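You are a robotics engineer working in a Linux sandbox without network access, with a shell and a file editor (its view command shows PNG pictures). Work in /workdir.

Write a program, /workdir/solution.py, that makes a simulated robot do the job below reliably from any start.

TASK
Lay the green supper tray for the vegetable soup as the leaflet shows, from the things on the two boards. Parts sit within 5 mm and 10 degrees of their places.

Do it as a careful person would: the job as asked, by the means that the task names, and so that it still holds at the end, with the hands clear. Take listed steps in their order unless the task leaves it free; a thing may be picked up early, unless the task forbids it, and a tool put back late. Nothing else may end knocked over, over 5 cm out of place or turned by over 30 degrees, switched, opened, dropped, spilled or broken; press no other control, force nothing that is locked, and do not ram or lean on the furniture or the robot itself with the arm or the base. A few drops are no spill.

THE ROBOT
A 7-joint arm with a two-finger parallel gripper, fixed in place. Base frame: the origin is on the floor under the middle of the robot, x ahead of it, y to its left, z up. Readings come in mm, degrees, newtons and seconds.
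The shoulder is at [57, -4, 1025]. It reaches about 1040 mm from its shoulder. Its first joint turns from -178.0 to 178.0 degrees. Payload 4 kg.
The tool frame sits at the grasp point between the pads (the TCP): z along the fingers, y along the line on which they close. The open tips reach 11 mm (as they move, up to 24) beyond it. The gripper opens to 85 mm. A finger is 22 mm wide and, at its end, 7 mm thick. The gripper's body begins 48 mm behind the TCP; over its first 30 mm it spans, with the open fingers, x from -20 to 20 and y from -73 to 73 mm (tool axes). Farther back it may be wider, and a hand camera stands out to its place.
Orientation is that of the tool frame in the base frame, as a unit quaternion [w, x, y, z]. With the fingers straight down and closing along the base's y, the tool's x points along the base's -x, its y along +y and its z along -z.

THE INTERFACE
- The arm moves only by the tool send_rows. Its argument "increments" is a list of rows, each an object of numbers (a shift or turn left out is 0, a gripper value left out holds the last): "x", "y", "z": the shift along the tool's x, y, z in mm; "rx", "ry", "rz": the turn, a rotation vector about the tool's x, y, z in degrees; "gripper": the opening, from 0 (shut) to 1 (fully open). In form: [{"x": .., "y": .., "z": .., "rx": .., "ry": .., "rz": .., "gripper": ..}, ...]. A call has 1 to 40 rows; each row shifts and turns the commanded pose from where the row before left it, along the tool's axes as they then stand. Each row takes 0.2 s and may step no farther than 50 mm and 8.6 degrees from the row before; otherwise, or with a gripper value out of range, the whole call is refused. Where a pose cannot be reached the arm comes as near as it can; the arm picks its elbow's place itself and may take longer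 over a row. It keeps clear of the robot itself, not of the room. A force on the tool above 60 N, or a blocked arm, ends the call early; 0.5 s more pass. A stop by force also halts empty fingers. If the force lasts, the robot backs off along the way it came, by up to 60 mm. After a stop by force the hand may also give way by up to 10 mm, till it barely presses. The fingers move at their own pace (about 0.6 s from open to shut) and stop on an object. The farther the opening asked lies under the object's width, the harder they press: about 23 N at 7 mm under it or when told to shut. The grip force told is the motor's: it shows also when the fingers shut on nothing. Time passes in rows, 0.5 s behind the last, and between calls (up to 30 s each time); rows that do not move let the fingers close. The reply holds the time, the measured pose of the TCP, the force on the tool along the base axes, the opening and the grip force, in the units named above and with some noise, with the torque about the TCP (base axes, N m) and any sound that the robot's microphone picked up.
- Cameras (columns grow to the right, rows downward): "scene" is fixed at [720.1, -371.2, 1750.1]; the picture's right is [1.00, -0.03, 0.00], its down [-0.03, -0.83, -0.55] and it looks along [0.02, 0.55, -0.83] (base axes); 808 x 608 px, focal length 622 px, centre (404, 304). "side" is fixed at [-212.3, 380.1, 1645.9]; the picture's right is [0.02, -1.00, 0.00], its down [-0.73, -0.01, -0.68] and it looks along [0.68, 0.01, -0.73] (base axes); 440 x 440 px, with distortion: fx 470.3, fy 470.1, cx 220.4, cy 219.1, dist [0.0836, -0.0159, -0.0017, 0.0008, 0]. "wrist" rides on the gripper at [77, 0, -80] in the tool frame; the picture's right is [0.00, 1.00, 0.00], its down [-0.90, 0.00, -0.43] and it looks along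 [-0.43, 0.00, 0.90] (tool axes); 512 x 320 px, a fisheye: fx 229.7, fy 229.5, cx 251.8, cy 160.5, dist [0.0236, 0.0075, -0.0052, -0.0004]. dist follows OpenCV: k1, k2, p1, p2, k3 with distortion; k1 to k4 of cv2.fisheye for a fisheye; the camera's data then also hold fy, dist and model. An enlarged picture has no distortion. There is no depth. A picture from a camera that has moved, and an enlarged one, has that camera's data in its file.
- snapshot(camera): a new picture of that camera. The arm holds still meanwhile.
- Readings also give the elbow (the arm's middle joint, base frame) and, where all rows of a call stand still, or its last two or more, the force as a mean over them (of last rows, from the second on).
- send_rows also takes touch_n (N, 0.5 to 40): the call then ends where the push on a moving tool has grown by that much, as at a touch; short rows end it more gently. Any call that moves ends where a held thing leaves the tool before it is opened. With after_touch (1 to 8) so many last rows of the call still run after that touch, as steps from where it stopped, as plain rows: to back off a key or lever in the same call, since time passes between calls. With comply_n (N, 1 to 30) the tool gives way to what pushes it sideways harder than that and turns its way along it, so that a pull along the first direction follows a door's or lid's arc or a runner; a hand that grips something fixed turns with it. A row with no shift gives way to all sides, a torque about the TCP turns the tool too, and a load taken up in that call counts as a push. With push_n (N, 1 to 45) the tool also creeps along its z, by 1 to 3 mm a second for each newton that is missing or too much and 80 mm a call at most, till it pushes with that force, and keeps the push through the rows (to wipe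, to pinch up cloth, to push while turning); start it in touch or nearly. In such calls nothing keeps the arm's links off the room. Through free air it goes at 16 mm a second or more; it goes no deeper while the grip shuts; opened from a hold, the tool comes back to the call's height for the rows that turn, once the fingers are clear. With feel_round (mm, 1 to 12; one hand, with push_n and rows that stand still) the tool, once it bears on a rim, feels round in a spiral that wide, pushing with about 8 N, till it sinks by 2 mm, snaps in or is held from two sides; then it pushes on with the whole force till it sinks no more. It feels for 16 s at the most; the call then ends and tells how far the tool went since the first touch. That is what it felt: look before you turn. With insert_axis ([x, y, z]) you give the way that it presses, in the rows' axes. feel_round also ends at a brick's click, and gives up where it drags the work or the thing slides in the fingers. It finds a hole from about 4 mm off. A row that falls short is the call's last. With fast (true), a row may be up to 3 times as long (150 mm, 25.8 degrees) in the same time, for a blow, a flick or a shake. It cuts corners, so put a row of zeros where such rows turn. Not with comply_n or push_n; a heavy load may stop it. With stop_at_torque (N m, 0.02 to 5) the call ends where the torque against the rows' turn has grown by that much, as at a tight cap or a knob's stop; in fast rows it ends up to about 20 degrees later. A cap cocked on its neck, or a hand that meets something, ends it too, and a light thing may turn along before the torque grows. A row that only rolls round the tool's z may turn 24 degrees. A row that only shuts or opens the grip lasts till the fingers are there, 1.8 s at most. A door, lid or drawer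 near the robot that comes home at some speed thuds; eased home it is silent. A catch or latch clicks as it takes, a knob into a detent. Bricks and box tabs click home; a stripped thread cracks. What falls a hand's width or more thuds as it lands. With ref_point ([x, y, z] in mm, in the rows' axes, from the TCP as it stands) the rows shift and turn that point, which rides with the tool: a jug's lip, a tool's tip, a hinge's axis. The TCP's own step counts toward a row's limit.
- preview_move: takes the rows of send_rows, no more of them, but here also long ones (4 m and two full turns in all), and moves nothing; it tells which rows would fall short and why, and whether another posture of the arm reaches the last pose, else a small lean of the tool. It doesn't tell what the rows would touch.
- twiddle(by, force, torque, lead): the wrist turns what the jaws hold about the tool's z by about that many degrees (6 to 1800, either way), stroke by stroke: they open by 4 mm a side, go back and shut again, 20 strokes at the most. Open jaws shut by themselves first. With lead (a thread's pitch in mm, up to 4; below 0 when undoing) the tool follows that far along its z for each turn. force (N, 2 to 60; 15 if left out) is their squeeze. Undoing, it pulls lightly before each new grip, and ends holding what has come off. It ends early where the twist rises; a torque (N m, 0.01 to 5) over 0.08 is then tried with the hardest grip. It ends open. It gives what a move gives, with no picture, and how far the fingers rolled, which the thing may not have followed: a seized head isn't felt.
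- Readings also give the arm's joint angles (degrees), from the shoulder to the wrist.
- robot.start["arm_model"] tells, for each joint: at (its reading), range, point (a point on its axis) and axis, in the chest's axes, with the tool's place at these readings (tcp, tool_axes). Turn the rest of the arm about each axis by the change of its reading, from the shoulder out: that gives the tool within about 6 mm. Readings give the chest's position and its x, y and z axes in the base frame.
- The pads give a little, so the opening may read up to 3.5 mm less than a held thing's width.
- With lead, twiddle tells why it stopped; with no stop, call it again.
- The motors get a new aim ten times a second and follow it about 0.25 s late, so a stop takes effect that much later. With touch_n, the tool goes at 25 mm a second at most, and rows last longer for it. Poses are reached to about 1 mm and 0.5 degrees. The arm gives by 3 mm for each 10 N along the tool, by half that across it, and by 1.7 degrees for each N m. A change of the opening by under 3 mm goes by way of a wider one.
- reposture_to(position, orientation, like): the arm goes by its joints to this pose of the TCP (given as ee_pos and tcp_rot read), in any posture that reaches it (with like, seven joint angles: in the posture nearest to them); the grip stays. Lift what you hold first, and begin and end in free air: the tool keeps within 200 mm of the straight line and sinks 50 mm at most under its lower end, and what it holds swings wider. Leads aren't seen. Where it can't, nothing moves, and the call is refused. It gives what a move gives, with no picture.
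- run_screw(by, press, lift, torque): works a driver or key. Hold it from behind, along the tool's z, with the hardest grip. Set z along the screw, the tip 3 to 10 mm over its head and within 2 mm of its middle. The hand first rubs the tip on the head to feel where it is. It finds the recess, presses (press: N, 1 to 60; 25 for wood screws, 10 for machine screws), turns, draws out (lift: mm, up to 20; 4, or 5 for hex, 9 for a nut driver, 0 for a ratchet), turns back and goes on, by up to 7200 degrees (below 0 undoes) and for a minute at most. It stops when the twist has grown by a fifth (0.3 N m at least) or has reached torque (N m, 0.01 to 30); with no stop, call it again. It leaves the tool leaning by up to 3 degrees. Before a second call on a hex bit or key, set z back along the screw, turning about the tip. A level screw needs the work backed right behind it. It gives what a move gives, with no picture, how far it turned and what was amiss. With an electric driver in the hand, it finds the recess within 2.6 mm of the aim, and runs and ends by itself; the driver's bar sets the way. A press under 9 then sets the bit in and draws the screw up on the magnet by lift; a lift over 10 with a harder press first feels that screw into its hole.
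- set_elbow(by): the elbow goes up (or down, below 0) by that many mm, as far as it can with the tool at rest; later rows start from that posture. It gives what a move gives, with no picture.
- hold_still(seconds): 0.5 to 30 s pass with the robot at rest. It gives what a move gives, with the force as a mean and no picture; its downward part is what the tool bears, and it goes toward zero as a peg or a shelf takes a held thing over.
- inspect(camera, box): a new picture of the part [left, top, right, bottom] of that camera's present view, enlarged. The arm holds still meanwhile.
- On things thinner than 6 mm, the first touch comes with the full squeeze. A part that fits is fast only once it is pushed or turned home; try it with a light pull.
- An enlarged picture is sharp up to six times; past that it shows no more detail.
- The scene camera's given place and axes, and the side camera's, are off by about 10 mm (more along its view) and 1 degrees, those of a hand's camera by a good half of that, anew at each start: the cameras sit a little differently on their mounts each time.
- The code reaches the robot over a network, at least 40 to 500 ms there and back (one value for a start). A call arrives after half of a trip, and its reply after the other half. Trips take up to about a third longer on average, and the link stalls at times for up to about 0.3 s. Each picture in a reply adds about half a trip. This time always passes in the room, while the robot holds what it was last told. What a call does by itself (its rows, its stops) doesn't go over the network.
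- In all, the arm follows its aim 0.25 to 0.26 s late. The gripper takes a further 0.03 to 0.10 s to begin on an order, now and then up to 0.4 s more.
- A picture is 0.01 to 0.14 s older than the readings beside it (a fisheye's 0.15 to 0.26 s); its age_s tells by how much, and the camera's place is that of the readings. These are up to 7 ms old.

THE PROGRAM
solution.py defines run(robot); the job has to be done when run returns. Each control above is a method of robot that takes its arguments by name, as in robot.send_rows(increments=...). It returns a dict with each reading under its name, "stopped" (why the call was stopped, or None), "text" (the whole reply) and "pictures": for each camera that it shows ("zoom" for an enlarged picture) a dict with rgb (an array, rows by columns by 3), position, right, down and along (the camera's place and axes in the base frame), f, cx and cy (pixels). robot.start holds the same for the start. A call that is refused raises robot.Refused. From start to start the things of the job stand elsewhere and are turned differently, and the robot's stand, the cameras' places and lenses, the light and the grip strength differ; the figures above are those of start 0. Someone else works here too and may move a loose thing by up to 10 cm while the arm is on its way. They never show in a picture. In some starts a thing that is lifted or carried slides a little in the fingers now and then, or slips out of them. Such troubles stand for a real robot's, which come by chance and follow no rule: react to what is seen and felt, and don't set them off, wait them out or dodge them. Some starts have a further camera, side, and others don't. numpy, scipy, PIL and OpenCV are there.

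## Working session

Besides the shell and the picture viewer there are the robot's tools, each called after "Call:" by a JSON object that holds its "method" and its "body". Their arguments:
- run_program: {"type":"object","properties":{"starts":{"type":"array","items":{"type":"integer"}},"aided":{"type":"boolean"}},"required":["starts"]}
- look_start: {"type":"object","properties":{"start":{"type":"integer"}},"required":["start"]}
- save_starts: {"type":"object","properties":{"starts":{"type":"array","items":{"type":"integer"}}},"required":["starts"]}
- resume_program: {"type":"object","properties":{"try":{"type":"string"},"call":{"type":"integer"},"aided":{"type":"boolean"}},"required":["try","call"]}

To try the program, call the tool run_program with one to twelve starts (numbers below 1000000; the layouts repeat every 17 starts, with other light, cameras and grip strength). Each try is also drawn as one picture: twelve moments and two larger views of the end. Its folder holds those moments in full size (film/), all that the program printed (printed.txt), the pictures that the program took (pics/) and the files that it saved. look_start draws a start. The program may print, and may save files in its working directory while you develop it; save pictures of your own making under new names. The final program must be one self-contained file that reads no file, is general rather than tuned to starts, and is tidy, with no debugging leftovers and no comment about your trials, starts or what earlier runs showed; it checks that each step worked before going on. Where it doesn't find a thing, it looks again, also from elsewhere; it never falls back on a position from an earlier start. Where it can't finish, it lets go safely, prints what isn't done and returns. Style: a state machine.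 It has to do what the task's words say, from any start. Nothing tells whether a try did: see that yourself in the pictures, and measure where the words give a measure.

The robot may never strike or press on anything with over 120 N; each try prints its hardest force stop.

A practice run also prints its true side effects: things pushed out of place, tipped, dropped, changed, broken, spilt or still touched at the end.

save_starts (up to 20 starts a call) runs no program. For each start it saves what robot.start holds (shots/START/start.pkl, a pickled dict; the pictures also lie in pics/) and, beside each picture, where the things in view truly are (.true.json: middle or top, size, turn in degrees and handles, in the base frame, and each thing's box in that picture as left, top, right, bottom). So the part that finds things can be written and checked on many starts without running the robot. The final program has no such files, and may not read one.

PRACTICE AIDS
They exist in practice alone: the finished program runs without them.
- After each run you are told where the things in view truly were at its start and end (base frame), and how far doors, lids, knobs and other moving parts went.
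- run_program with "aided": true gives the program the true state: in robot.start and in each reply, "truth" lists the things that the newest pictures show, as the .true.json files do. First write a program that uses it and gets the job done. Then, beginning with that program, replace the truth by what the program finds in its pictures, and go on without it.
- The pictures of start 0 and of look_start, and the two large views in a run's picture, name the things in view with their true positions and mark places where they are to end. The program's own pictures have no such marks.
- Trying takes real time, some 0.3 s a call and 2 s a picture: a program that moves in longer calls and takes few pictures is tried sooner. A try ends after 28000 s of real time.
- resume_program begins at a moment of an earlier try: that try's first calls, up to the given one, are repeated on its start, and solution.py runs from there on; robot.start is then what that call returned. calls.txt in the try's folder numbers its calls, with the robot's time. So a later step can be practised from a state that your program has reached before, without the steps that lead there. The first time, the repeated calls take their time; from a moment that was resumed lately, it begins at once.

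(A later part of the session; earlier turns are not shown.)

```bash
cd /workdir; cat src/a_head.py src/b_shapes.py
```

```text
"""Lays the green supper tray as the leaflet "Soup place setting" shows.

Every thing is a known shape whose pose is fitted to pictures of the hand camera.
A state machine (class Job) takes the leaflet's steps in order; for each part it
looks, plans a grasp, picks, carries, looks again, sets down and checks the result.
Lengths are in mm, angles in degrees, poses are 4 x 4 matrices in the base frame.
"""
from collections import Counter
from dataclasses import dataclass, field, replace
from functools import cached_property, lru_cache
from itertools import product

import cv2
import numpy as np
from scipy.optimize import least_squares
from scipy.spatial import ConvexHull
from scipy.spatial.transform import Rotation

UP = np.array([0.0, 0.0, 1.0])


# ---------------------------------------------------------------- poses

def shift(x=0.0, y=0.0, z=0.0):
    pose = np.eye(4)
    pose[:3, 3] = x, y, z
    return pose


def turn(x=0.0, y=0.0, z=0.0):
    """The pose of a rotation vector."""
    pose = np.eye(4)
    pose[:3, :3] = Rotation.from_rotvec([x, y, z], degrees=True).as_matrix()
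    return pose


def inverse(pose):
    return np.linalg.inv(pose)


def apply(pose, points):
    return np.asarray(points, float) @ pose[:3, :3].T + pose[:3, 3]


def unit(vectors):
    vectors = np.asarray(vectors, float)
    return vectors / np.maximum(np.linalg.norm(vectors, axis=-1, keepdims=True), 1e-9)


def wrap(angle, period=360.0):
    return (angle + period / 2) % period - period / 2


def bearing(vector):
    return float(np.degrees(np.arctan2(vector[1], vector[0])))


def yaw(pose):
    return bearing(pose[:3, 0])


def angle_between(a, b):
    return float(np.degrees(np.arccos(np.clip(unit(a) @ unit(b), -1, 1))))


def rotation_vector(pose):
    return Rotation.from_matrix(pose[:3, :3]).as_rotvec(degrees=True)


def swing(a, b):
    """The shortest turn that takes direction a to direction b."""
    return turn(*(unit(np.cross(a, b)) * angle_between(a, b)))


def distance(a, b):
    return float(np.linalg.norm(a[:3, 3] - b[:3, 3]))


def downward(heading, pitch=0.0, roll=0.0):
    """Fingers down with the camera towards heading; pitch points them towards the camera's side."""
    return turn(z=heading) @ turn(x=180) @ turn(y=pitch) @ turn(x=roll)


# ---------------------------------------------------------------- shapes

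class Solid:
    """A convex body: its corners, bounding planes, edges and the colour that it shows."""

    def __init__(self, corners, colour=None, top_colour=None):
        hull = ConvexHull(corners)
        self.colour, self.top_colour = colour, top_colour or colour
        self.corners = hull.points[hull.vertices]
        self.planes = np.unique(hull.equations.round(4), axis=0)
        self.triangles = hull.points[hull.simplices]
        self.normals = hull.equations[:, :3]
        edges = [(*np.delete(hull.simplices[face], k), face, other)
                 for face, others in enumerate(hull.neighbors) for k, other in enumerate(others)
                 if face < other and self.normals[face] @ self.normals[other] < 0.99999]
        edges = np.array(edges)
        self.edges = hull.points[edges[:, :2]]
        self.edge_normals = self.normals[edges[:, 2:]]
        self.creased = np.einsum('ij,ij->i', *self.edge_normals.transpose(1, 0, 2)) < 0.85

    def holds(self, point, grown):
        return (self.planes[:, :3] @ point + self.planes[:, 3]).max() < grown

    def span(self, origins, directions, grown=0.0):
        """Where lines enter and leave the body; they miss it where the entry lies past the exit."""
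        slope = directions @ self.planes[:, :3].T
        slope = np.where(np.abs(slope) < 1e-7, 1e-7, slope)
        at = (grown - origins @ self.planes[:, :3].T - self.planes[:, 3]) / slope
        return np.where(slope < 0, at, -np.inf).max(-1), np.where(slope > 0, at, np.inf).min(-1)

    def seen_edges(self, eye):
        """The edges that make its outline from there, and its creases on that side."""
        facing = np.einsum('eij,ej->ei', self.edge_normals, eye - self.edges[:, 0]) > 0
        return self.edges[(facing[:, 0] != facing[:, 1]) | (facing[:, 0] & self.creased)]

    def surface(self, spacing):
        """Points spread evenly over the faces, with their normals."""
        a, b, c = self.triangles.transpose(1, 0, 2)
        areas = np.cumsum(np.linalg.norm(np.cross(b - a, c - a), axis=1) / 2)
        k = np.arange(max(8, int(areas[-1] / spacing ** 2))) + 0.5
        face = np.searchsorted(areas, k / len(k) * areas[-1])
        s, t = np.sqrt(k * 0.7549 % 1)[:, None], (k * 0.5698 % 1)[:, None]
        return a[face] * (1 - s) + s * (b[face] * (1 - t) + c[face] * t), self.normals[face]


def box(xs, ys, zs):
    return [(x, y, z) for x in xs for y in ys for z in zs]


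def circle(radius, z, x=0.0, count=40):
    a = np.arange(count) * 2 * np.pi / count
    return np.column_stack([x + radius * np.cos(a), radius * np.sin(a), np.full(count, float(z))])


def revolve(profile, count=32):
    return np.vstack([circle(radius, z, count=count) for radius, z in profile])


def rounded(length, width, radius, z):
    """The outline of a rectangle with round corners."""
    a = np.radians([quarter * 90 + step for quarter in range(4) for step in range(0, 91, 15)])
    sx, sy = np.repeat([1, -1, -1, 1], 7), np.repeat([1, 1, -1, -1], 7)
    return np.column_stack([sx * (length / 2 - radius) + radius * np.cos(a),
                            sy * (width / 2 - radius) + radius * np.sin(a), np.full(28, float(z))])


def mirrored(half):
    """A closed outline from its half at y >= 0."""
    half = np.array(half, float)
    return np.vstack([half, (half * [1, -1, 1])[-2:0:-1]])


@dataclass(eq=False)
class Shape:
    """A kind of thing; its origin is the middle of its foot as it stands in the leaflet."""
    kind: str
    solids: list
    symmetry: float                              # the turn that leaves it the same; 0 if round
    lines: list = field(default_factory=list)    # closed lines to be seen on it, besides its edges
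    outlined: bool = True                        # whether its solids' edges are to be seen

    def __post_init__(self):
        self.corners = np.vstack([solid.corners for solid in self.solids])
        self.hull = Solid(self.corners)
        self.height = self.corners[:, 2].max()
        self.middle = np.array([0, 0, self.height / 2])
        self.radius = np.linalg.norm(self.corners - self.middle, axis=1).max()
        self.points = np.vstack([self.corners] + [solid.surface(7)[0] for solid in self.solids])


def pot_shape(colour):
    return Shape('pot', [Solid(revolve([(14.5, 0), (15.5, 1), (15.5, 50), (12.5, 58.5), (1, 61)]), colour)], 0)


def cruet_shape(oil, label, cap):
    return Shape('cruet', [Solid(revolve([(17, 0), (18, 1), (18, 33)])),
                           Solid(revolve([(18.1, 33), (18.1, 60.3)]), label),
                           Solid(revolve([(18, 60.3), (18, 70.5), (9, 91.3)]), oil),
                           Solid(revolve([(8.8, 91.3), (8.8, 102)], 20)),
                           Solid(revolve([(10.8, 102), (10.8, 115), (9.8, 116)]), cap)], 0)


def rack_shape():
    fin = [(-6, 6), (6, 6), (-6, 23.7), (6, 23.7), (-1.7, 31), (1.7, 31)]
    fins = [Solid([(k * SLOT_PITCH + x, y, z) for x, z in fin for y in (-26.1, 26.1)], 'steel')
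            for k in (-1.5, -0.5, 0.5, 1.5)]
    return Shape('rack', [Solid(box((-45, 45), (-26.8, 26.8), (0, 6)), 'steel')] + fins, 180)


def toast_shape():
    half = [(45.5, 0), (47.5, 45), (43, 51), (37, 55), (20, 57.3), (0, 58)]
    return Shape('toast', [Solid([(side * x, y, z) for x, z in half for side in (-1, 1)
                                  for y in (-5.4, 5.4)], 'toast')], 180)


def spoon_shape():
    rim = mirrored([(-63.5, 0, 28), (-61.5, 6, 26.5), (-57, 11.5, 24), (-49, 16.5, 20), (-39, 18.6, 16),
                    (-29, 17.6, 12.5), (-19, 14.6, 10), (-9, 11, 8), (1, 8.5, 7), (13, 7, 6.5), (30, 6.5, 6),
                    (48, 6.8, 5), (57, 6.6, 4), (61.5, 4.2, 3), (63.3, 0, 2.5)])
    keel = np.array([(-52, 0, 12), (-35, 0, 3), (-14, 0, 0), (1, 0, 1), (13, 0, 2), (57, 0, 0)])
    whole = np.vstack([rim, keel])
    return Shape('spoon', [Solid(whole[(whole[:, 0] >= a) & (whole[:, 0] <= b)], 'yellow')
                           for a, b in ((-70, -9), (-9, 13), (13, 70))], 360, [rim], outlined=False)


SOCKETS = {'olive oil cruet': (-73, 19.25), 'salt pot': (-24, 16.75),
           'pepper pot': (24, 16.75), 'almond oil cruet': (73, 19.25)}   # place along the block, radius
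SOCKET_FLOOR, BLOCK_TOP = 5.5, 26.0
SLOT_PITCH, SLOT_FLOOR = 25.5, 6.0
SAUCER_FLOOR = 4.5
TRAY_FLOOR, BOARD_TOP = 3.2, 9.0
TRAY_WALL = ((-8.5, -3.7, -2.2, 0.0, 0.5), (TRAY_FLOOR, 9.6, 16, 16, 0))   # height by distance from the rim

TRAY = Shape('tray', [Solid(np.vstack([rounded(306, 201, 18, 0), rounded(320, 215, 25, 14.7)]), 'green')], 180)
BOARD = Shape('board', [Solid(np.vstack([rounded(280, 215, 12, z) for z in (0, BOARD_TOP)]), 'beech')], 180)
BLOCK = Shape('block', [Solid(box((-100, 100), (-27, 27), (0, BLOCK_TOP)), 'walnut')], 180,
              [circle(radius, BLOCK_TOP, x) for x, radius in SOCKETS.values()])
SAUCER = Shape('saucer', [Solid(revolve([(31, 0), (46.7, 8), (60.9, 17.6)], 64), 'yellow')], 0)
BOWL = Shape('bowl', [Solid(revolve([(24, 0), (38, 13), (45.5, 26), (50.2, 38), (52, 54)], 56), 'yellow', 'cream')], 0,
             [circle(49.4, 53.8, count=56)])
TOAST = toast_shape()
RIBS = Shape('ribs', [Solid(box((-31, 31), (-14.5, 14.5), (0, 14)))], 180)    # that hold a toast up on the board

# The parts, the plainest to see first.
SHAPES = {'cruet block': BLOCK, 'bowl': BOWL, 'saucer': SAUCER, 'toast rack': rack_shape(),
          'olive oil cruet': cruet_shape('olive', 'navy', 'red'),
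          'almond oil cruet': cruet_shape('almond', 'purple', 'white'),
          'far toast': TOAST, 'middle toast': TOAST, 'near toast': TOAST,
          'pepper pot': pot_shape('black'), 'salt pot': pot_shape('white'), 'spoon': spoon_shape()}

# The leaflet, in the order of its steps: what each part stands on, and its pose there.
# The tray's x runs to the diner's right, its y away from the diner.
LEAFLET = {
    'cruet block': ('tray', shift(0, 66.7, TRAY_FLOOR)),
    **{name: ('cruet block', shift(SOCKETS[name][0], 0, SOCKET_FLOOR))
       for name in ('salt pot', 'pepper pot', 'olive oil cruet', 'almond oil cruet')},
    'saucer': ('tray', shift(-82.8, -31, TRAY_FLOOR)),
    'bowl': ('saucer', shift(0, 0, SAUCER_FLOOR)),
    'toast rack': ('tray', shift(97.8, -31, TRAY_FLOOR) @ turn(z=90)),
    **{name: ('toast rack', shift(k * SLOT_PITCH, 0, SLOT_FLOOR) @ turn(z=-90))
       for name, k in (('far toast', 1), ('middle toast', 0), ('near toast', -1))},
    'spoon': ('tray', shift(13, -39, TRAY_FLOOR) @ turn(z=-90)),
}


# ---------------------------------------------------------------- the hand

CAMERA_IN_TOOL = np.array([[0, -0.9035, -0.4286, 77], [1, 0, 0, 0], [0, -0.4286, 0.9035, -80], [0, 0, 0, 1]])
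FULL_OPENING, PAD_HALF_WIDTH = 85.0, 11.0


def fingertip(opening):
    """How far the tips reach beyond the TCP."""
    return float(np.sqrt(57.5 ** 2 - (opening / 2 - 5.7) ** 2) - 33)


@lru_cache(maxsize=None)
def hand_shape(opening):
    """The gripper and its cameras in the tool frame, at an opening in whole mm."""
    y, z = opening / 2, fingertip(opening)
    crank = np.interp(opening, (0, 45, 85), (57, 62, 62.5)), np.interp(opening, (0, 45, 85), (-65, -77, -89))

    def link(half_width, *joints):
        return [(x, jy + 7 * np.cos(a), jz + 7 * np.sin(a)) for x in (-half_width, half_width)
                for jy, jz in joints for a in np.arange(8) * np.pi / 4]

    finger = [box((-11, 11), (y, y + 7), (z - 37.5, z)),
              box((-7.5, 7.5), (y + 7, y + 13.5), (z - 40, z - 6.5)),
              link(13.5, (y + 7.5, z - 44), (y + 26, z - 50), crank),
              link(13.5, (y + 7.5, z - 44), (13, -78)),
              link(19.5, (0.7 * y + 9, 0.7 * z - 54), (13, -78)),
              link(8, (31, -84), crank)]
    body = [box((-12, 12), (-16, 16), (-50,)) + box((-15, 15), (-42, 42), (-84, -103)),
            revolve([(38, -103), (38, -150), (46, -152), (46, -260)], 12),
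            box((-55, -32), (-16, 16), (-121, -84)),
            box((37, 77), (-50, 50), (-169, -139)),
            apply(shift(81, 0, -101) @ turn(y=-25), box((-48, 14), (-14, 14), (-14, 14)))]
    parts = [np.array(part) * [1, side, 1] for part in finger for side in (-1, 1)] + body
    return Shape('hand', [Solid(part) for part in parts], 180)
```

```bash
cd /workdir; cat src/c_arm.py
```

```text
# ---------------------------------------------------------------- the arm

SHOULDER = np.array([60.0, 0.0, 1025.0])
UPPER_ARM, FOREARM, WRIST_TO_TCP = 420.8, 314.4, 309.5
ROW_TIME, MAX_ROWS = 0.2, 40


def hand_angles(tool):
    """The hand's heading, counted on from the arm's own bearing, and its lean as a rotation vector."""
    lean = swing(-UP, tool[:3, 2])
    arm = bearing(apply(tool, (0, 0, -WRIST_TO_TCP)) - SHOULDER)
    return arm + wrap(yaw(lean.T @ tool) - arm), rotation_vector(lean), arm


def between(a, b, shares):
    """Poses on the straight way from a to b; the hand never turns through the wrist's end stop."""
    (heading_a, lean_a, _), (heading_b, lean_b, _) = hand_angles(a), hand_angles(b)
    return [shift(*(a[:3, 3] * (1 - s) + b[:3, 3] * s)) @ turn(*(lean_a * (1 - s) + lean_b * s))
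            @ downward(heading_a * (1 - s) + heading_b * s) for s in shares]


def reach_margin(tool):
    """How far a pose is from the arm's limits, in mm or degrees; below 0 it is out of reach."""
    wrist = apply(tool, (0, 0, -WRIST_TO_TCP)) - SHOULDER
    span = np.linalg.norm(wrist)
    if not 300 < span < 722:
        return min(span - 300, 722 - span)
    drop = np.degrees(np.arccos((FOREARM ** 2 + span ** 2 - UPPER_ARM ** 2) / (2 * FOREARM * span)))
    forearm = apply(turn(*(unit(np.cross(UP, wrist)) * drop)), wrist)
    heading, _, arm = hand_angles(tool)
    return min(722 - span, 2 * (110 - angle_between(forearm, tool[:3, 2])), 150 - abs(heading - arm))


def eased(leg, speed):
    """Row poses along a list of poses, that begin and end gently; speed is the top speed."""
    times = np.cumsum([0] + [max(distance(a, b) / speed, np.linalg.norm(rotation_vector(inverse(a) @ b)) / 36)
                             for a, b in zip(leg, leg[1:])])
    if times[-1] < 1e-4:
        return []
    count = int(np.ceil(1.6 * times[-1] / ROW_TIME)) + 1
    wanted = times[-1] * (1 - np.cos(np.pi * np.arange(1, count) / count)) / 2
    marks = np.interp(wanted, times, np.arange(len(leg)))
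    return [between(leg[int(mark)], leg[int(mark) + 1], [mark % 1])[0] for mark in marks] + [leg[-1]]


def rows_through(start, poses):
    rows = []
    for pose in poses:
        step = inverse(start) @ pose
        values = np.round([*step[:3, 3], *rotation_vector(step)], 4).tolist()
        rows.append(dict(zip(('x', 'y', 'z', 'rx', 'ry', 'rz'), values)))
        start = pose
    return rows


class Setback(Exception):
    """A step has not worked."""


class Arm:
    """Moves the tool to poses in the base frame and keeps the newest readings."""

    def __init__(self, robot):
        self.robot = robot
        self.read(robot.start)
        self.aim = self.tool.copy()

    def read(self, reply):
        w, x, y, z = reply['tcp_rot']
        self.tool = shift(*reply['ee_pos'])
        self.tool[:3, :3] = Rotation.from_quat([x, y, z, w]).as_matrix()
        self.gap = reply['finger_gap']
        self.squeeze = reply['grasp_force']
        self.force = np.array(reply['contact_force'])
        self.joints = reply['joint angles']
        self.stopped = reply['stopped']

    def send(self, poses, openings=None, **options):
        """One row to each pose. Tells whether all rows ran."""
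        for first in range(0, len(poses), MAX_ROWS):
            part = poses[first:first + MAX_ROWS]
            rows = rows_through(self.aim, part)
            for row, opening in zip(rows, [] if openings is None else openings[first:]):
                row['gripper'] = float(np.clip(opening / FULL_OPENING, 0, 1))
            self.read(self.robot.send_rows(increments=rows, **options))
            self.aim = part[-1]
            if self.stopped or distance(self.aim, self.tool) > 12:
                self.aim = self.tool.copy()
                return False
        return True

    def follow(self, legs, speed):
        """Along each leg, a list of poses, and to rest."""
        return self.send([pose for leg in legs for pose in eased(leg, speed)] + [legs[-1][-1]] * 2)

    def move(self, *goals, speed=220.0):
        """Straight from goal to goal, through free air."""
        return self.follow([between(a, b, np.linspace(0, 1, 9)) for a, b in zip([self.aim, *goals], goals)], speed)

    def travel(self, legs, speed=220.0):
        if not self.follow(legs, speed):
            raise Setback(self.stopped or 'the arm fell short')

    def settle(self, goal, within=0.5):
        """Takes out what a move has left between the measured pose and the goal."""
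        for _ in range(3):
            if distance(self.tool, goal) < within and np.linalg.norm(rotation_vector(inverse(goal) @ self.tool)) < 0.5:
                break
            self.aim = self.tool.copy()
            self.travel([[self.aim, goal]], speed=80)
        self.aim = goal

    def feel(self, goal, step, force):
        """Straight to the goal in short rows. Tells whether it got there untouched."""
        count = max(1, int(np.ceil(distance(self.aim, goal) / step)))
        return self.send(between(self.aim, goal, np.arange(1, count + 1) / count), touch_n=force)

    def open_to(self, opening):
        return self.send([self.aim], [opening])

    def can_follow(self, goals):
        """Whether the arm, from its present posture, reaches all along the way through the goals."""
        poses = [self.aim]
        for goal in goals:
            count = 1 + int(abs(hand_angles(goal)[0] - hand_angles(poses[-1])[0]) // 45)
            poses += between(poses[-1], goal, np.arange(1, count + 1) / count)
        return 'would fall short' not in self.robot.preview_move(increments=rows_through(self.aim, poses[1:]))['text']

    def reposture(self, goal):
        """Goes to a high pose by the joints, with the elbow up and the wrist unwound; else by the straight way."""
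        heading, _, arm = hand_angles(goal)
        x, y, z, w = Rotation.from_matrix(goal[:3, :3]).as_quat().tolist()
        try:
            self.read(self.robot.reposture_to(position=goal[:3, 3].tolist(), orientation=[w, x, y, z],
                                              like=[arm, 25, 0, 85, 0, 55, heading - arm]))
            self.aim = self.tool.copy()
        except self.robot.Refused:
            self.move(goal)

    @property
    def askew(self):
        """Whether the elbow has drifted far to one side."""
        return abs(self.joints[2]) > 40
```

```bash
cd /workdir; cat src/d_plan.py
```

```text
# ---------------------------------------------------------------- the room

@dataclass(eq=False)
class Thing:
    name: str
    shape: Shape
    pose: np.ndarray

    @property
    def middle(self):
        return apply(self.pose, self.shape.middle)

    @property
    def lean(self):
        return angle_between(self.pose[:3, 2], UP)

    @property
    def period(self):
        """The turn about the upright that leaves it looking the same."""
        return self.shape.symmetry if self.lean < 45 else 360

    @property
    def turns(self):
        return self.period > 0

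    @property
    def sliding(self):
        """The spread of a fit in which it stays flat on its support."""
        return 5, 5, 0, 0, 0, 5 * self.turns


def outside_rounded(points, length, width, radius):
    """How far points lie outside a rectangle with round corners."""
    q = np.abs(points[..., :2]) - [length / 2 - radius, width / 2 - radius]
    return np.linalg.norm(np.maximum(q, 0), axis=-1) + np.minimum(q.max(-1), 0) - radius


class World:
    """What is known of the table: its height, the tray, the boards and the parts."""

    def __init__(self, table):
        self.table = table
        self.tray = None
        self.boards = []
        self.ribs = []
        self.parts = {}

    @property
    def supports(self):
        return self.boards + [self.tray] * bool(self.tray)

    def others(self, thing):
        return [part for part in self.parts.values() if part is not thing]

    def floor(self, points):
        """The height of the table, board or tray under each point."""
        points = np.asarray(points, float)
        height = np.zeros(points.shape[:-1])
        for board in self.boards:
            height[outside_rounded(apply(inverse(board.pose), points), 280, 215, 12) < 0] = BOARD_TOP
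        if self.tray:
            rim = outside_rounded(apply(inverse(self.tray.pose), points), 320, 215, 25)
            height = np.maximum(height, np.interp(rim, *TRAY_WALL))
        return self.table + height

    def base_of(self, part):
        base = LEAFLET[part.name][0]
        return self.tray if base == 'tray' else self.parts[base]

    def place_of(self, part):
        """Where the leaflet wants a part, given where its base now stands."""
        base = self.base_of(part)
        reverse = base is not self.tray and base.pose[:3, 0] @ self.place_of(base)[:3, 0] < 0
        return base.pose @ turn(z=180 * (reverse and base.turns)) @ LEAFLET[part.name][1]

    def load_of(self, thing):
        """The parts that stand in or near their places on a thing."""
        return [part for part in self.parts.values()
                if self.base_of(part) is thing and distance(part.pose, self.place_of(part)) < 12]

    def put(self, thing, pose):
        """Takes a new pose for a thing; if it has really moved, its load has gone with it."""
        if distance(pose, thing.pose) > 4:
            for part in self.load_of(thing):
                self.put(part, pose @ inverse(thing.pose) @ part.pose)
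        thing.pose = pose

    def misplacement(self, part):
        """How far a part, or any place on it, is from where it should be, and by what angle."""
        error = inverse(self.place_of(part)) @ part.pose
        if part.turns:
            error = error @ turn(z=wrap(yaw(error), part.period) - yaw(error))
        spots = np.array([part.shape.middle] + [pose[:3, 3] for base, pose in LEAFLET.values() if base == part.name])
        if not part.shape.symmetry:
            spots = spots * UP
        angle = np.linalg.norm(rotation_vector(error)) if part.shape.symmetry else angle_between(error[:3, 2], UP)
        return float(np.linalg.norm(apply(error, spots) - spots, axis=1).max()), float(angle)


class Relief:
    """A height map of the parts, grown by several margins, for keeping the hand clear of them."""
    CELL, STRIDE, MARGINS = 2.0, 10.0, (0, 2, 4, 8, 14)
    WORK_MARGIN, CLUTTER_HEIGHT = 45.0, 110.0

    def __init__(self, world, without=None):
        self.world = world
        work = np.vstack([SHOULDER + circle(300, 0), *(part.middle + circle(60, 0) for part in world.parts.values()),
                          *(apply(thing.pose, thing.shape.corners) for thing in world.supports)])
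        self.origin = work[:, :2].min(0) - 100
        heights = np.zeros(self.cells(work.max(0) + 100), np.float32)
        for thing in world.others(without) + world.ribs:
            for solid in thing.shape.solids:
                self.draw(heights, thing.pose, solid)
        # Other tableware may stand anywhere but between the robot and the tray, the boards and the parts.
        free = np.zeros(heights.shape, np.uint8)
        cv2.fillConvexPoly(free, cv2.convexHull(self.cells(work)[:, ::-1].astype(np.int32)), 1)
        heights[cv2.dilate(free, self.disc(self.WORK_MARGIN)) == 0] = world.table + self.CLUTTER_HEIGHT
        self.maps = [cv2.dilate(heights, self.disc(margin)) + margin for margin in self.MARGINS]
        floor = world.floor(self.spots(0, heights.shape)).astype(np.float32)
        self.roof = np.maximum(self.maps[-1], cv2.dilate(floor, self.disc(self.MARGINS[-1])) + self.MARGINS[-1])

    def disc(self, radius):
        return cv2.getStructuringElement(cv2.MORPH_ELLIPSE, (2 * int(radius / self.CELL) + 1,) * 2)

    def cells(self, points):
        return np.round((points[..., :2] - self.origin) / self.CELL).astype(int)

    def spots(self, first, last):
        """The middles of a block of cells."""
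        cells = np.stack(np.indices(np.subtract(last, first)), -1) + first
        return np.pad(cells * self.CELL + self.origin, ((0, 0), (0, 0), (0, 1)))

    def draw(self, heights, pose, solid):
        corners = self.cells(apply(pose, solid.corners))
        first, last = corners.min(0), corners.max(0) + 1
        low, high = solid.span(apply(inverse(pose), self.spots(first, last)), pose[2, :3])
        block = heights[first[0]:last[0], first[1]:last[1]]
        np.maximum(block, np.where(low < high, high, 0), out=block)

    def above(self, points, heights):
        """How high each point is above one of the maps."""
        cells = np.clip(self.cells(points), 0, np.array(heights.shape) - 1)
        return points[..., 2] - heights[cells[..., 0], cells[..., 1]]

    def clearance(self, points):
        """The widest margin that the points keep, or how deep they lie in something as a negative."""
        points = points[points[:, 2] < self.world.table + 140]
        if not len(points):
            return self.MARGINS[-1]
        depth = min(self.above(points, self.maps[0]).min(), (points[:, 2] - self.world.floor(points)).min())
        if depth < 0:
            return depth
        return max(margin for margin, heights in zip(self.MARGINS, self.maps) if self.above(points, heights).min() >= 0)

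    def raised(self, poses, points, steepness):
        """The poses, each as low as the points that ride on the tool allow, with no sudden climb."""
        riding = points @ poses[:, :3, :3].transpose(0, 2, 1) + poses[:, None, :3, 3]
        least = poses[:, 2, 3] + 6 - self.above(riding, self.roof).min(1)
        least[[0, -1]] = np.maximum(least[[0, -1]], poses[[0, -1], 2, 3])
        apart = np.abs(np.arange(len(poses))[:, None] - np.arange(len(poses)))
        poses = poses.copy()
        poses[:, 2, 3] = (least - steepness * self.STRIDE * np.maximum(apart - 1, 0)).max(1)
        return poses

    def strides(self, start, goal):
        count = max(distance(start, goal) / self.STRIDE, abs(hand_angles(start)[0] - hand_angles(goal)[0]) / 6, 8)
        shares = np.linspace(0, 1, int(count) + 1)
        return shares, np.array(between(start, goal, shares))

    def route(self, start, goal, hand):
        """The legs of a way for the empty hand: up, across over everything, and down."""
        poses = self.strides(start, goal)[1]
        poses[:, 2, 3] = np.maximum(poses[:, 2, 3], self.raised(poses, hand, 0.5)[:, 2, 3])
        return [[start, poses[0]], list(poses), [poses[-1], goal]]

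    def carrying_route(self, start, goal, hand, load):
        """The same with a load: low, and as little as may be over other things or near the table's edge."""
        shares, straight = self.strides(start, goal)
        middle = load.mean(0)
        line = apply(start, middle) + np.outer(shares, apply(goal, middle) - apply(start, middle))
        side = unit(np.cross(UP, line[-1] - line[0]))
        safe = ConvexHull(np.vstack([apply(thing.pose, thing.shape.corners)[:, :2] for thing in self.world.supports]))
        ways = []
        for bow, skew in [(0, 1), *product((-150, -100, -60, -30, 30, 60, 100, 150), (0.6, 1, 1.7))]:
            path = line + np.outer(bow * np.sin(np.pi * shares ** skew), side)
            poses = straight.copy()
            poses[:, :3, 3] = path - poses[:, :3, :3] @ middle
            poses = self.raised(poses, np.vstack([hand, load]), 1.5)
            riding = load @ poses[:, :3, :3].transpose(0, 2, 1) + poses[:, None, :3, 3]
            fall = riding[..., 2].min(1) - self.world.floor(path)
            over_things = (self.above(riding, self.maps[2]) < riding[..., 2] - self.world.table).mean(1)
            outward = (path[:, :2] @ safe.equations[:, :2].T + safe.equations[:, 2]).max(1)
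            risk = 25 + fall + 150 * np.sqrt(over_things) + np.maximum(outward + 70, 0) ** 2 / 40
            ways.append((risk[1:] @ (np.linalg.norm(np.diff(path, axis=0), axis=1) + 1), poses))
        ways = [poses for _, poses in sorted(ways, key=lambda way: way[0])]
        poses = next((way for way in ways if min(map(reach_margin, way[::2])) > -3), ways[0])
        return [[start, poses[0]], list(poses), [poses[-1], goal]]


# ---------------------------------------------------------------- grasps

@dataclass(eq=False)
class Grasp:
    tool: np.ndarray       # the tool's pose in the thing's frame
    width: float           # of the thing between the pads
    opening: float         # before gripping
    merit: float = 0.0
    tilt: np.ndarray = field(default_factory=shift)    # how the closing pads move the thing, in its own frame


def side_grasp(contact, heading, pitch, lowest, width, opening, merit):
    """Upright pads about a contact point, with the lowest corner of the tips at a given height."""
    tool = shift(*contact) @ downward(heading, pitch)
    tip_height = lowest + PAD_HALF_WIDTH * abs(np.sin(np.radians(pitch)))
    beyond = (contact[2] - tip_height) / np.cos(np.radians(pitch))
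    return Grasp(tool @ shift(z=beyond - fingertip(width)), width, opening, merit)


def rim_grasps(rim, depth, wall, hand, opening):
    """Pinches all round a rim (radius, height).

    wall and hand each give a lean outwards and how far inside the rim the pads' middle passes:
    wall for pads that lie flat on the wall, hand for the open fingers as they come.
    """
    def pinch(around, flip, lean, inside):
        return (turn(z=around) @ shift(rim[0], 0, rim[1]) @ turn(y=lean) @ shift(x=-inside)
                @ downward(90 + flip) @ shift(z=depth - fingertip(4)))

    return [Grasp(pinch(*way, *hand), 4, opening, (hand[0] - wall[0]) / 2,
                  pinch(*way, *hand) @ inverse(pinch(*way, *wall))) for way in product(range(0, 360, 15), (0, 180))]


@lru_cache(maxsize=None)
def grasps_of(shape):
    """The ways to hold a kind of thing; steep ones also raise a pot or cruet that lies."""
    pitches, both, around, steep = range(-30, 31, 5), (0, 180), range(0, 360, 15), (-45, -10, 0, 10, 20, 45)
    if shape.kind == 'block':
        return [side_grasp((x, 0, 19), h, p, 10.5, 54, 66, -abs(p - 10) / 10 - abs(x) / 12)
                for x in range(-36, 37, 12) for h in both for p in pitches]
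    if shape.kind == 'rack':
        return [side_grasp((0, 0, 17), h, p, 6, 53, 68, -abs(p - 5) / 5) for h in both for p in pitches]
    if shape.kind == 'toast':
        return ([side_grasp((0, 0, 44), h, p, 32, 11, 21, -abs(p - 10) / 10) for h in both for p in pitches]
                + [side_grasp((-25 * np.sign(p) * np.cos(np.radians(h)), 0, 44), h, p, 29, 11, 21, -6)
                   for h in both for p in (-55, -45, 45, 55)])
    if shape.kind == 'pot':
        return [side_grasp((0, 0, 40), h, p, 27, 31, 45, -abs(p) / 5) for h in around for p in steep]
    if shape.kind == 'cruet':
        return [side_grasp((0, 0, 60), h, p, 48, 36, 50, -abs(p) / 5) for h in around for p in steep]
    if shape.kind == 'spoon':
        return [side_grasp((x, 0, 4), h, p, 0.8, width, width + 11, -abs(p) / 15 - x / 10)
                for x, width in ((2, 17), (10, 14.5), (18, 13.5), (26, 13)) for h in both for p in range(-40, 41, 10)]
    if shape.kind == 'bowl':
        return rim_grasps((50.7, 54), 18, (8.7, 1), (8.7, 1), 18)
    return [grasp for lean in (50, 45, 40, 35) for grasp in rim_grasps((60.9, 17.6), 12, (58, 2.1), (lean, 5.5), 17)]


def on_end_ways():
    """Grasps across a flat toast, each with a pose in which they stand it on end in its slot."""
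    for face, end, heading, lean in product((90, -90), (1, -1), (90, -90), (40, 50)):
        tool = (shift(10 * end, 0, 28.8) @ turn(x=face) @ turn(y=lean * end) @ downward(heading + 90)
                @ shift(z=-4.5 - fingertip(58)))
        for spin in (0, 180):
            yield Grasp(tool, 57.5, 72), turn(z=spin) @ shift(-22 * -end, 0, 45.6) @ turn(y=-92.5 * end)


def backed_off(tool):
    """The pose from which the open pads slide down, in their own plane, to a grasp."""
    return shift(*22 * unit(UP - tool[:3, 1] * tool[2, 1])) @ tool


def release_opening(grasp):
    return grasp.opening if grasp.width < 5 else grasp.width + (4 if grasp.width < 12 else 7)


@dataclass(eq=False)
class Plan:
    grasp: Grasp
    twist: np.ndarray      # how the thing is set down, in the frame of its place
    score: float


def rate_pose(relief, tool, grasp, opening):
    """How good a tool pose is to come to and leave; None if it is out of reach."""
    backed = backed_off(tool)
    margin = min(reach_margin(tool), reach_margin(shift(z=70) @ backed))
    if margin < 0:
        return None
    points = np.vstack([hand_shape(round(size)).points for size in (opening, grasp.width)])
    clear = min(relief.clearance(apply(pose, points)) for pose in (tool, backed))
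    heading, _, arm = hand_angles(tool)
    return (4 * np.sqrt(clear) if clear >= 0 else 4 * clear - 4) + min(margin, 30) / 10 - abs(heading - arm) / 60


def plans_for(world, part):
    """Ways to take a part to its place, the best first."""
    relief, goal, shape = Relief(world, without=part), world.place_of(part), part.shape
    if shape is TOAST and abs(part.pose[2, 1]) > 0.7:
        ways = list(on_end_ways())
    else:
        twists = [turn(z=spin) @ shift(z=0.1 * abs(tilt)) @ turn(x=tilt) for spin in range(0, 360, shape.symmetry or 15)
                  for tilt in ((0, -4, 4) if shape is TOAST else (0,))]
        ways = list(product(grasps_of(shape), twists))
    picks = {grasp: rate_pose(relief, part.pose @ grasp.tool, grasp, grasp.opening) for grasp in dict(ways)}
    best = sorted((grasp for grasp in picks if picks[grasp] is not None), key=lambda g: -picks[g] - g.merit)
    best = best[:60 if shape.symmetry else 16]
    plans = []
    for grasp, twist in ways:
        place = goal @ twist @ grasp.tool
        there = rate_pose(relief, place, grasp, release_opening(grasp)) if grasp in best else None
        if there is not None:
            swung = abs(hand_angles(place)[0] - hand_angles(part.pose @ grasp.tool)[0])
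            score = picks[grasp] + there + grasp.merit - swung / 40 - min(angle_between(twist[:3, 2], UP), 4) / 5
            plans.append(Plan(grasp, twist, score))
    return sorted(plans, key=lambda plan: -plan.score)
```

```bash
cd /workdir; cat src/e_picture.py src/f_fit.py
```

```text
# ---------------------------------------------------------------- pictures

# Brightness, redness and yellowness of each colour, and how widely each of the three varies.
COLOURS = {
    'almond': ((-0.55, 0.08, 0.62), (0.35, 0.06, 0.18)), 'beech': ((-0.6, 0.21, 0.34), (0.4, 0.05, 0.07)),
    'black': ((-1.4, 0.02, 0.06), (0.45, 0.08, 0.1)), 'cream': ((-0.3, 0.02, 0.11), (0.35, 0.04, 0.06)),
    'green': ((-0.6, -0.36, 0.13), (0.6, 0.15, 0.08)), 'navy': ((-1.3, -0.08, -0.15), (0.4, 0.1, 0.16)),
    'olive': ((-1.2, -0.2, 0.5), (0.4, 0.15, 0.28)), 'purple': ((-1.3, 0.42, -0.28), (0.4, 0.13, 0.2)),
    'red': ((-0.95, 0.48, 0.33), (0.4, 0.1, 0.1)), 'steel': ((-0.5, 0.02, 0.1), (0.45, 0.04, 0.06)),
    'toast': ((-0.7, 0.28, 0.63), (0.7, 0.07, 0.13)), 'walnut': ((-1.15, 0.25, 0.21), (0.4, 0.07, 0.08)),
    'white': ((-0.15, 0.02, 0.09), (0.45, 0.05, 0.07)), 'yellow': ((-0.55, 0.19, 0.97), (0.4, 0.05, 0.22)),
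}
TONE_AXES = np.array([[1 / 3, 1 / 3, 1 / 3], [1, -1, 0], [0, 1, -1]])
CHANCE = 0.35    # how well a shape matches where there is no such thing
DIRECTIONS = 8


def sample(image, pixels):
    """The image's values at pixel positions, zero outside it."""
    flat = pixels.reshape(-1, 2).astype(np.float32)
    grid = np.resize(flat, (len(flat) // 1000 + 1, 1000, 2))
    values = cv2.remap(image, grid, None, cv2.INTER_LINEAR).reshape(-1, *image.shape[2:])
    return values[:len(flat)].reshape(*pixels.shape[:-1], *image.shape[2:])


def camera_pose(data):
    pose = np.eye(4)
    pose[:3] = np.column_stack([data['right'], data['down'], data['along'], data['position']])
    return pose


class Picture:
    """An enlarged picture, which is free of distortion, with the hand as it stood."""

    def __init__(self, data, opening=None):
        self.rgb = data['rgb']
        self.given = self.pose = camera_pose(data)
        self.focal, self.centre = data['f'], np.array([data['cx'], data['cy']]) - 0.5
        self.hand = None
        if opening is not None:
            self.hand = Thing('hand', hand_shape(round(opening)), self.given @ inverse(CAMERA_IN_TOOL))
        self.white = np.full(3, 200.0)
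        self.maps = {}

    @property
    def eye(self):
        return self.pose[:3, 3]

    def project(self, points):
        local = (points - self.eye) @ self.pose[:3, :3]
        return self.centre + self.focal * local[..., :2] / np.maximum(local[..., 2:], 1.0)

    def scale(self, points):
        """Pixels for each mm at the points."""
        return self.focal / np.maximum((points - self.eye) @ self.pose[:3, 2], 1.0)

    def rays(self, pixels):
        """In the camera's own axes."""
        return np.column_stack([(pixels - self.centre) / self.focal, np.ones(len(pixels))])

    def shows(self, pixels):
        return ((pixels > 3) & (pixels < np.array(self.rgb.shape[1::-1]) - 4)).all(-1)

    def cover(self, things):
        """A mask of the pixels that none of the things hides."""
        mask = np.ones(self.rgb.shape[:2], np.uint8)
        for thing in things:
            for solid in thing.shape.solids:
                corners = apply(thing.pose, solid.corners)
                if ((corners - self.eye) @ self.pose[:3, 2]).min() > 15:
                    cv2.fillConvexPoly(mask, cv2.convexHull(self.project(corners).round().astype(np.int32)), 0)
        return mask

    @cached_property
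    def free(self):
        return cv2.erode(self.cover([self.hand] if self.hand else []), np.ones((7, 7)))

    def light(self, blur):
        """The picture against the cloth's white."""
        return cv2.GaussianBlur((self.rgb / self.white).astype(np.float32), None, blur) + 0.05

    @cached_property
    def tones(self):
        """Logarithmic brightness, redness and yellowness."""
        return cv2.transform(np.log(self.light(0.8)), TONE_AXES)

    @cached_property
    def slopes(self):
        """The products xx, xy and yy of the tones' gradients."""
        sharp, mean = self.light(0.8), self.light(6)
        x, y = (cv2.transform(cv2.Sobel(sharp, -1, *order, scale=1 / 8) / mean, TONE_AXES * [[1], [1.8], [1.3]])
                for order in ((1, 0), (0, 1)))
        return np.dstack([(x * x).sum(2), (x * y).sum(2), (y * y).sum(2)])

    def colour_map(self, colour):
        """How much better than chance each pixel matches a colour."""
        if colour not in self.maps:
            self.maps[colour] = (colour_match(self.tones, colour) - CHANCE) * self.free
        return self.maps[colour]

    def edge_map(self, direction, slack):
        """How much better than chance an edge of that direction shows within so many pixels."""
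        if (direction, slack) not in self.maps:
            strength = edge_match(edge_contrast(self.slopes, direction * np.pi / DIRECTIONS)).astype(np.float32)
            near = cv2.dilate(strength, cv2.getStructuringElement(cv2.MORPH_ELLIPSE, (2 * slack + 1,) * 2))
            self.maps[direction, slack] = (cv2.GaussianBlur(near, None, slack / 2) - CHANCE) * self.free
        return self.maps[direction, slack]


def colour_match(tones, colour):
    middle, spread = np.float32(COLOURS[colour])
    return 1 / (1 + ((((tones - middle) / spread) ** 2).sum(-1) / 4) ** 2)


def edge_contrast(slopes, angle):
    """The squared gradient across an edge that runs at this angle, less that along it."""
    xx, xy, yy = np.moveaxis(slopes, -1, 0)
    along = xx * np.cos(angle) ** 2 + xy * np.sin(2 * angle) + yy * np.sin(angle) ** 2
    return np.maximum(xx + yy - 5 * along, 0)


def edge_match(contrast):
    return contrast / (contrast + 0.03 ** 2)


def white_of(pictures):
    """The colour of the cloth's ground, which is the commonest bright and nearly grey one."""
    pixels = np.vstack([picture.rgb[::4, ::4][picture.free[::4, ::4] > 0] for picture in pictures]) + 1.0
    pixels, white = pixels[pixels.max(1) < 254], np.ones(3)
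    for spread in (0.3, 0.12, 0.08):
        grey = pixels[np.ptp(np.log(pixels / white), axis=1) < spread]
        white = np.median(grey[grey.sum(1) >= np.median(grey.sum(1))], axis=0)
    return white


def peak_offset(before, peak, after):
    """Where the parabola through three samples has its top."""
    return 0.5 * (before - after) / np.minimum(before - 2 * peak + after, -1e-9)


def cloth_matches(pictures, table, reach):
    """Pairs of rays, from two pictures each, to the same spot of the tablecloth's print."""
    half, size = 20, 1300
    origin = np.append(np.mean([picture.eye[:2] for picture in pictures], axis=0) - size / 2, table)
    ground = origin + np.dstack([*np.meshgrid(np.arange(size), np.arange(size)), np.zeros((size, size))])
    plans = []
    for picture in pictures:
        pixels = picture.project(ground).astype(np.float32)
        sharp = cv2.remap(picture.free, pixels, None, cv2.INTER_NEAREST) & (picture.scale(ground) > 0.45)
        plans.append((cv2.remap(picture.tones[..., 1].copy(), pixels, None, cv2.INTER_CUBIC),
                      cv2.erode(sharp, np.ones((2 * half, 2 * half)))))
    matches = []
    for a, (plan, usable) in enumerate(plans):
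        spots = cv2.goodFeaturesToTrack(plan, 250, 0.05, 20, mask=usable, blockSize=11)
        for (x, y), b in product([] if spots is None else spots[:, 0].astype(int), range(a + 1, len(plans))):
            wide = half + reach
            if not (plans[b][1][y, x] and wide <= min(x, y) and max(x, y) < size - wide):
                continue
            likeness = cv2.matchTemplate(plans[b][0][y - wide:y + wide + 1, x - wide:x + wide + 1],
                                         plan[y - half:y + half + 1, x - half:x + half + 1], cv2.TM_CCOEFF_NORMED)
            _, best, _, (i, j) = cv2.minMaxLoc(likeness)
            if best > 0.85 and 0 < min(i, j) and max(i, j) < 2 * reach:
                moved = (i - reach + peak_offset(*likeness[j, i - 1:i + 2]),
                         j - reach + peak_offset(*likeness[j - 1:j + 2, i]), 0)
                matches.append([[k, *pictures[k].rays(pictures[k].project(spot[None]))[0]]
                                for k, spot in ((a, ground[y, x]), (b, ground[y, x] + moved))])
    return np.array(matches).reshape(-1, 2, 4)


def calibrate(pictures, table):
    """How the hand camera sits on its mount and how high the table is; None if the pictures don't tell."""
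    def mount(values):
        return shift(*values[:3]) @ turn(*values[3:6])

    def misfit(values):
        poses = np.array([picture.given @ mount(values) for picture in pictures])[matches[..., 0].astype(int)]
        rays = np.einsum('mkij,mkj->mki', poses[..., :3, :3], matches[..., 1:])
        spots = poses[..., :2, 3] + rays[..., :2] * ((values[6] - poses[..., 2, 3]) / rays[..., 2])[..., None]
        return (spots[:, 0] - spots[:, 1]).ravel()

    values = np.array([0, 0, 0, 0, 0, 0, table], float)
    for reach, tolerance in ((25, 2.0), (3, 0.4)):
        matches = cloth_matches(pictures, values[6], reach)
        if len(matches) < 60:
            return None
        values = least_squares(misfit, values, loss='cauchy', f_scale=tolerance).x
        for picture in pictures:
            picture.pose = picture.given @ mount(values)
    return (mount(values), float(values[6])) if np.median(np.abs(misfit(values))) < 0.5 else None


# ---------------------------------------------------------------- fitting shapes to pictures

SCATTER = np.vstack([np.zeros(6), np.random.default_rng(0).normal(size=(400, 6))])


def hidden(thing, points, eye, grown):
    """Which points the thing hides from the eye."""
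    back = inverse(thing.pose)
    points, eye = apply(back, points), apply(back, eye)
    directions = unit(eye - points)
    blocked = np.zeros(len(points), bool)
    near = np.linalg.norm(np.cross(thing.shape.middle - points, directions), axis=1) < thing.shape.radius + grown
    for solid in thing.shape.solids if near.any() else []:
        entry, leaving = solid.span(points[near], directions[near], grown)
        blocked[near] |= (leaving > np.maximum(entry, 1.0)) & (entry < np.linalg.norm(eye - points[near], axis=1) - 25)
    return blocked


def in_sight(points, picture, others):
    """Which points are in the picture, with neither the hand nor the other things before them."""
    blocked = ~picture.shows(picture.project(points))
    for other in [*others, *([picture.hand] if picture.hand else [])]:
        blocked |= hidden(other, points, picture.eye, 1.2)
    return ~blocked


def edge_points(thing, picture, count):
    """Evenly spread points on the edges that a picture should show of a thing, and the edges' directions."""
    eye = apply(inverse(thing.pose), picture.eye)
    segments = [np.stack([line, np.roll(line, 1, axis=0)], axis=1) for line in thing.shape.lines]
    segments += [solid.seen_edges(eye) for solid in thing.shape.solids if thing.shape.outlined]
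    starts, ends = apply(thing.pose, np.vstack(segments)).transpose(1, 0, 2)
    lengths = np.linalg.norm(np.cross(ends - starts, unit(starts - picture.eye)), axis=1)
    lengths *= lengths > 0.3 * np.linalg.norm(ends - starts, axis=1)
    at = (np.arange(count) + 0.5) / count * lengths.sum()
    k = np.searchsorted(np.cumsum(lengths), at)
    back = ((np.cumsum(lengths)[k] - at) / lengths[k])[:, None]
    points = ends[k] * (1 - back) + starts[k] * back
    front = ~hidden(thing, points, picture.eye, -0.4)
    return points[front], unit(ends[k] - starts[k])[front]


@lru_cache(maxsize=None)
def painted_points(shape):
    """Points on a shape's coloured faces, with their normals and colours."""
    points, normals, colours = [], [], []
    for solid in shape.solids:
        if solid.colour:
            on_faces, outward = solid.surface(shape.radius / 7)
            points.append(on_faces)
            normals.append(outward)
            colours.append(np.where(outward[:, 2] > 0.95, solid.top_colour, solid.colour))
    return np.vstack(points), np.vstack(normals), np.concatenate(colours)


def face_points(thing, picture):
    """Painted points that face the camera, with their colours and their shares of the view."""
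    points, normals, colours = painted_points(thing.shape)
    points = apply(thing.pose, points)
    facing = np.einsum('ij,ij->i', normals @ thing.pose[:3, :3].T, unit(picture.eye - points))
    front = facing > 0.25
    front[front] = ~hidden(thing, points[front], picture.eye, -0.4)
    return points[front], colours[front], facing[front] / max(facing[front].sum(), 1e-9)


def edge_angles(picture, points, tangents):
    step = picture.project(points + 0.1 * tangents) - picture.project(points)
    return np.arctan2(step[..., 1], step[..., 0])


def rate_moves(thing, pictures, moves, slack):
    """Roughly how well the thing would match the pictures after each of some small moves."""
    scores = np.zeros(len(moves))
    for picture in pictures:
        def pixels(points):
            return picture.project(points @ moves[:, :3, :3].transpose(0, 2, 1) + moves[:, None, :3, 3])

        points, tangents = edge_points(thing, picture, 90)
        directions = np.round(edge_angles(picture, points, tangents) * DIRECTIONS / np.pi).astype(int) % DIRECTIONS
        radius = int(2 ** np.clip(np.round(np.log2(slack * picture.scale(thing.middle))), 0, 3))
        for direction in np.unique(directions):
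            there = pixels(points[directions == direction])
            scores += sample(picture.edge_map(direction, radius), there).sum(1) / len(points)
        points, colours, shares = face_points(thing, picture)
        for colour in np.unique(colours):
            there = pixels(points[colours == colour])
            scores += sample(picture.colour_map(colour), there) @ shares[colours == colour]
    return scores


class Edges:
    """The edges that a picture shows close to those expected of a thing."""

    def __init__(self, thing, picture, others, reach):
        points, tangents = edge_points(thing, picture, 320)
        seen = in_sight(points, picture, others)
        self.share = seen.sum() / max(len(seen), 1)
        self.points, tangents = points[seen], tangents[seen]
        self.across = unit(np.cross(tangents, self.points - picture.eye))
        self.pixel = 1 / picture.scale(thing.middle)
        step = min(0.6 * self.pixel, reach / 4)
        offsets = np.arange(-reach - step, reach + 2 * step, step)
        slopes = sample(picture.slopes, picture.project(self.points[:, None] + offsets[:, None] * self.across[:, None]))
        contrast = edge_contrast(slopes, edge_angles(picture, self.points, tangents)[:, None])
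        before, here, after = contrast[:, :-2], contrast[:, 1:-1], contrast[:, 2:]
        peaks = (here > before) & (here >= after)
        self.strengths = edge_match(here) * peaks
        self.offsets = offsets[1:-1] + step * np.where(peaks, peak_offset(before, here, after), 0)
        self.tolerance = float(np.hypot(0.45, 0.7 * self.pixel))

    def weights(self, expected, tolerance):
        return self.strengths * np.exp(-0.5 * ((self.offsets - expected) / tolerance) ** 2)


def moved_by(change, frame):
    """The move in the base frame that shifts and turns by six values in another frame."""
    return frame @ shift(*change[:3]) @ turn(*change[3:]) @ inverse(frame)


def refine(thing, pictures, others, spread, frame=None, start=None):
    """Fits the thing's pose to the pictures' edges, from where it is or from another start.

    spread says how far it may well have shifted along and turned about the axes of frame.
    """
    frame = shift(*thing.middle) if frame is None else frame
    stiffness = np.diag(1 / np.maximum(spread, 1e-4) ** 2)
    begun = inverse(frame) @ (start or thing).pose @ inverse(thing.pose) @ frame
    change = np.append(begun[:3, 3], rotation_vector(begun))
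    for reach in (4.5, 3.0, 2.0):
        trial = replace(thing, pose=moved_by(change, frame) @ thing.pose)
        found = [Edges(trial, picture, others, reach) for picture in pictures]
        pivot = apply(frame, change[:3])
        levers = [np.hstack([edges.across @ frame[:3, :3],
                             np.radians(np.cross(edges.points - pivot, edges.across)) @ frame[:3, :3]])
                  for edges in found]
        step = np.zeros(6)
        for looseness in np.geomspace(reach / 2, reach / 6, 7):
            system, pull = stiffness.copy(), -stiffness @ change
            for edges, lever in zip(found, levers):
                weights = edges.weights((lever @ step)[:, None], max(looseness, edges.tolerance))
                total = weights.sum(1) + 1e-9
                trust = total / (total + 0.25) * 0.1 / edges.tolerance ** 2
                system += lever.T @ (lever * trust[:, None])
                pull += lever.T @ (trust * (weights * edges.offsets).sum(1) / total)
            step = np.linalg.solve(system, pull)
        change += step
    return replace(thing, pose=moved_by(change, frame) @ thing.pose)


@dataclass
class Match:
    thing: Thing
    edges: float      # the share of its visible edges that the pictures bear out
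    colour: float     # the same for its colours
    sight: float      # how much of it is in sight, summed over the pictures

    @property
    def quality(self):
        return (self.edges + 0.6 * self.colour) / 1.6

    @property
    def evidence(self):
        return self.sight * (self.quality - CHANCE)

    @property
    def good(self):
        return self.quality > 0.45 and self.edges > 0.4 and self.colour > 0.22 and self.sight > 0.2


def judge(thing, pictures, others):
    """How well the pictures bear out a thing; not at all where it would only be a twin's double."""
    edges, colour, sight = 0.0, 0.0, 1e-9
    double = any(other.shape is thing.shape and thing.shape.hull.holds(apply(inverse(other.pose), thing.middle), 4)
                 for other in others)
    for picture in [] if double else pictures:
        found = Edges(thing, picture, others, 2.0)
        points, colours, shares = face_points(thing, picture)
        shares = shares * in_sight(points, picture, others)
        if found.share > 0.1 and shares.any():
            tones = sample(picture.tones, picture.project(points))
            colour += found.share * sum(colour_match(tones[colours == name], name) @ shares[colours == name]
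                                        for name in np.unique(colours)) / shares.sum()
            edges += found.share * found.weights(0, found.tolerance).max(1).mean()
            sight += found.share
    return Match(thing, edges / sight, colour / sight, sight)


def moves_of(changes, frame):
    """moved_by for many changes at once."""
    moves = np.tile(np.eye(4), (len(changes), 1, 1))
    moves[:, :3, :3] = Rotation.from_rotvec(changes[:, 3:], degrees=True).as_matrix()
    moves[:, :3, 3] = changes[:, :3]
    return frame @ moves @ inverse(frame)


def grid(*axes):
    return np.stack(np.meshgrid(*axes, indexing='ij'), -1).reshape(-1, len(axes)).astype(float)


def home_in(thing, pictures, spread, frame):
    """Takes the thing to where it matches best, by ever smaller moves; spread is that of the first ones."""
    spread, change = np.array(spread, float), np.zeros(6)
    size = max(*spread[:3], *np.radians(spread[3:]) * thing.shape.radius)
    for share in 0.6 ** np.arange(np.log(0.7 / size) / np.log(0.6)):
        changes = change + SCATTER * spread * share
        here = moved_by(change, frame)
        moves = moves_of(changes, frame) @ inverse(here)
        scores = rate_moves(replace(thing, pose=here @ thing.pose), pictures, moves, size * share / 2)
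        change = changes[(scores - 0.004 * ((changes / np.maximum(spread, 1e-4)) ** 2).sum(1)).argmax()]
    return replace(thing, pose=moved_by(change, frame) @ thing.pose)


def track(thing, pictures, others, spread, frame=None):
    """The best match of a thing close to its expected pose."""
    frame = shift(*thing.middle) if frame is None else frame
    near, far = (judge(refine(thing, pictures, others, spread, frame, start), pictures, others)
                 for start in (thing, home_in(thing, pictures, spread, frame)))
    return far if far.quality > near.quality + 0.02 else near


def best_of(matches):
    return max(matches, key=lambda match: (match.good, match.evidence))


def vacant(spots, things, room):
    """Which spots have that much room beside the things."""
    free = np.ones(len(spots), bool)
    for thing in things:
        entry, leaving = thing.shape.hull.span(apply(inverse(thing.pose), spots), thing.pose[2, :3], room)
        free &= entry > leaving
    return free


def search(thing, pictures, others, floor, centre, radius, keep=4, loose=False):
    """The best match of a thing that rests, turned anyhow, within a radius of the centre.

    floor gives the height that it would rest on at each spot, or NaN where it cannot be.
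    A loose thing may also lean on something.
    """
    step = max(5.0, thing.shape.radius / 8)
    spin_step = np.degrees(step / thing.shape.radius)
    tiles = int(np.ceil(radius / max(90, thing.shape.radius)))
    half = radius / tiles
    inner = grid(*[np.arange(step / 2 - half, half, step)] * 2, [0])
    middle = thing.middle
    rise = middle[2] - apply(thing.pose, thing.shape.corners)[:, 2].min()
    seeds = []
    for tile in grid(*[np.arange(half - radius, radius, 2 * half)] * 2, [0]) + centre:
        spots = tile + inner
        spots[:, 2] = floor(spots) + rise
        spots = spots[np.isfinite(spots[:, 2])]
        if not len(spots):
            continue
        tile = np.median(spots, axis=0)
        showing = [picture for picture in pictures if picture.shows(picture.project(spots)).mean() > 0.1]
        moves = moves_of(np.pad(spots - tile, ((0, 0), (0, 3))), np.eye(4))
        for spin in np.arange(0, thing.period, spin_step) if thing.turns else [0]:
            trial = replace(thing, pose=shift(*tile) @ turn(z=spin) @ shift(*-middle) @ thing.pose)
            scores = rate_moves(trial, showing, moves, step / 2)
            seeds += [(scores[k], spots[k], moves[k] @ trial.pose) for k in np.argsort(-scores)[:40]]
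    spread = np.array([step, step, 6 * loose, 7 * loose, 7 * loose, spin_step * thing.turns])
    chosen, matches = [], [Match(thing, 0.0, 0.0, 0.0)]
    for score, spot, pose in sorted(seeds, key=lambda seed: -seed[0]):
        if score > 0 and len(chosen) < keep and all(np.linalg.norm(spot - other) > 2 * step for other in chosen):
            chosen.append(spot)
            matches.append(track(replace(thing, pose=pose), pictures, others, spread))
    return best_of(matches)
```

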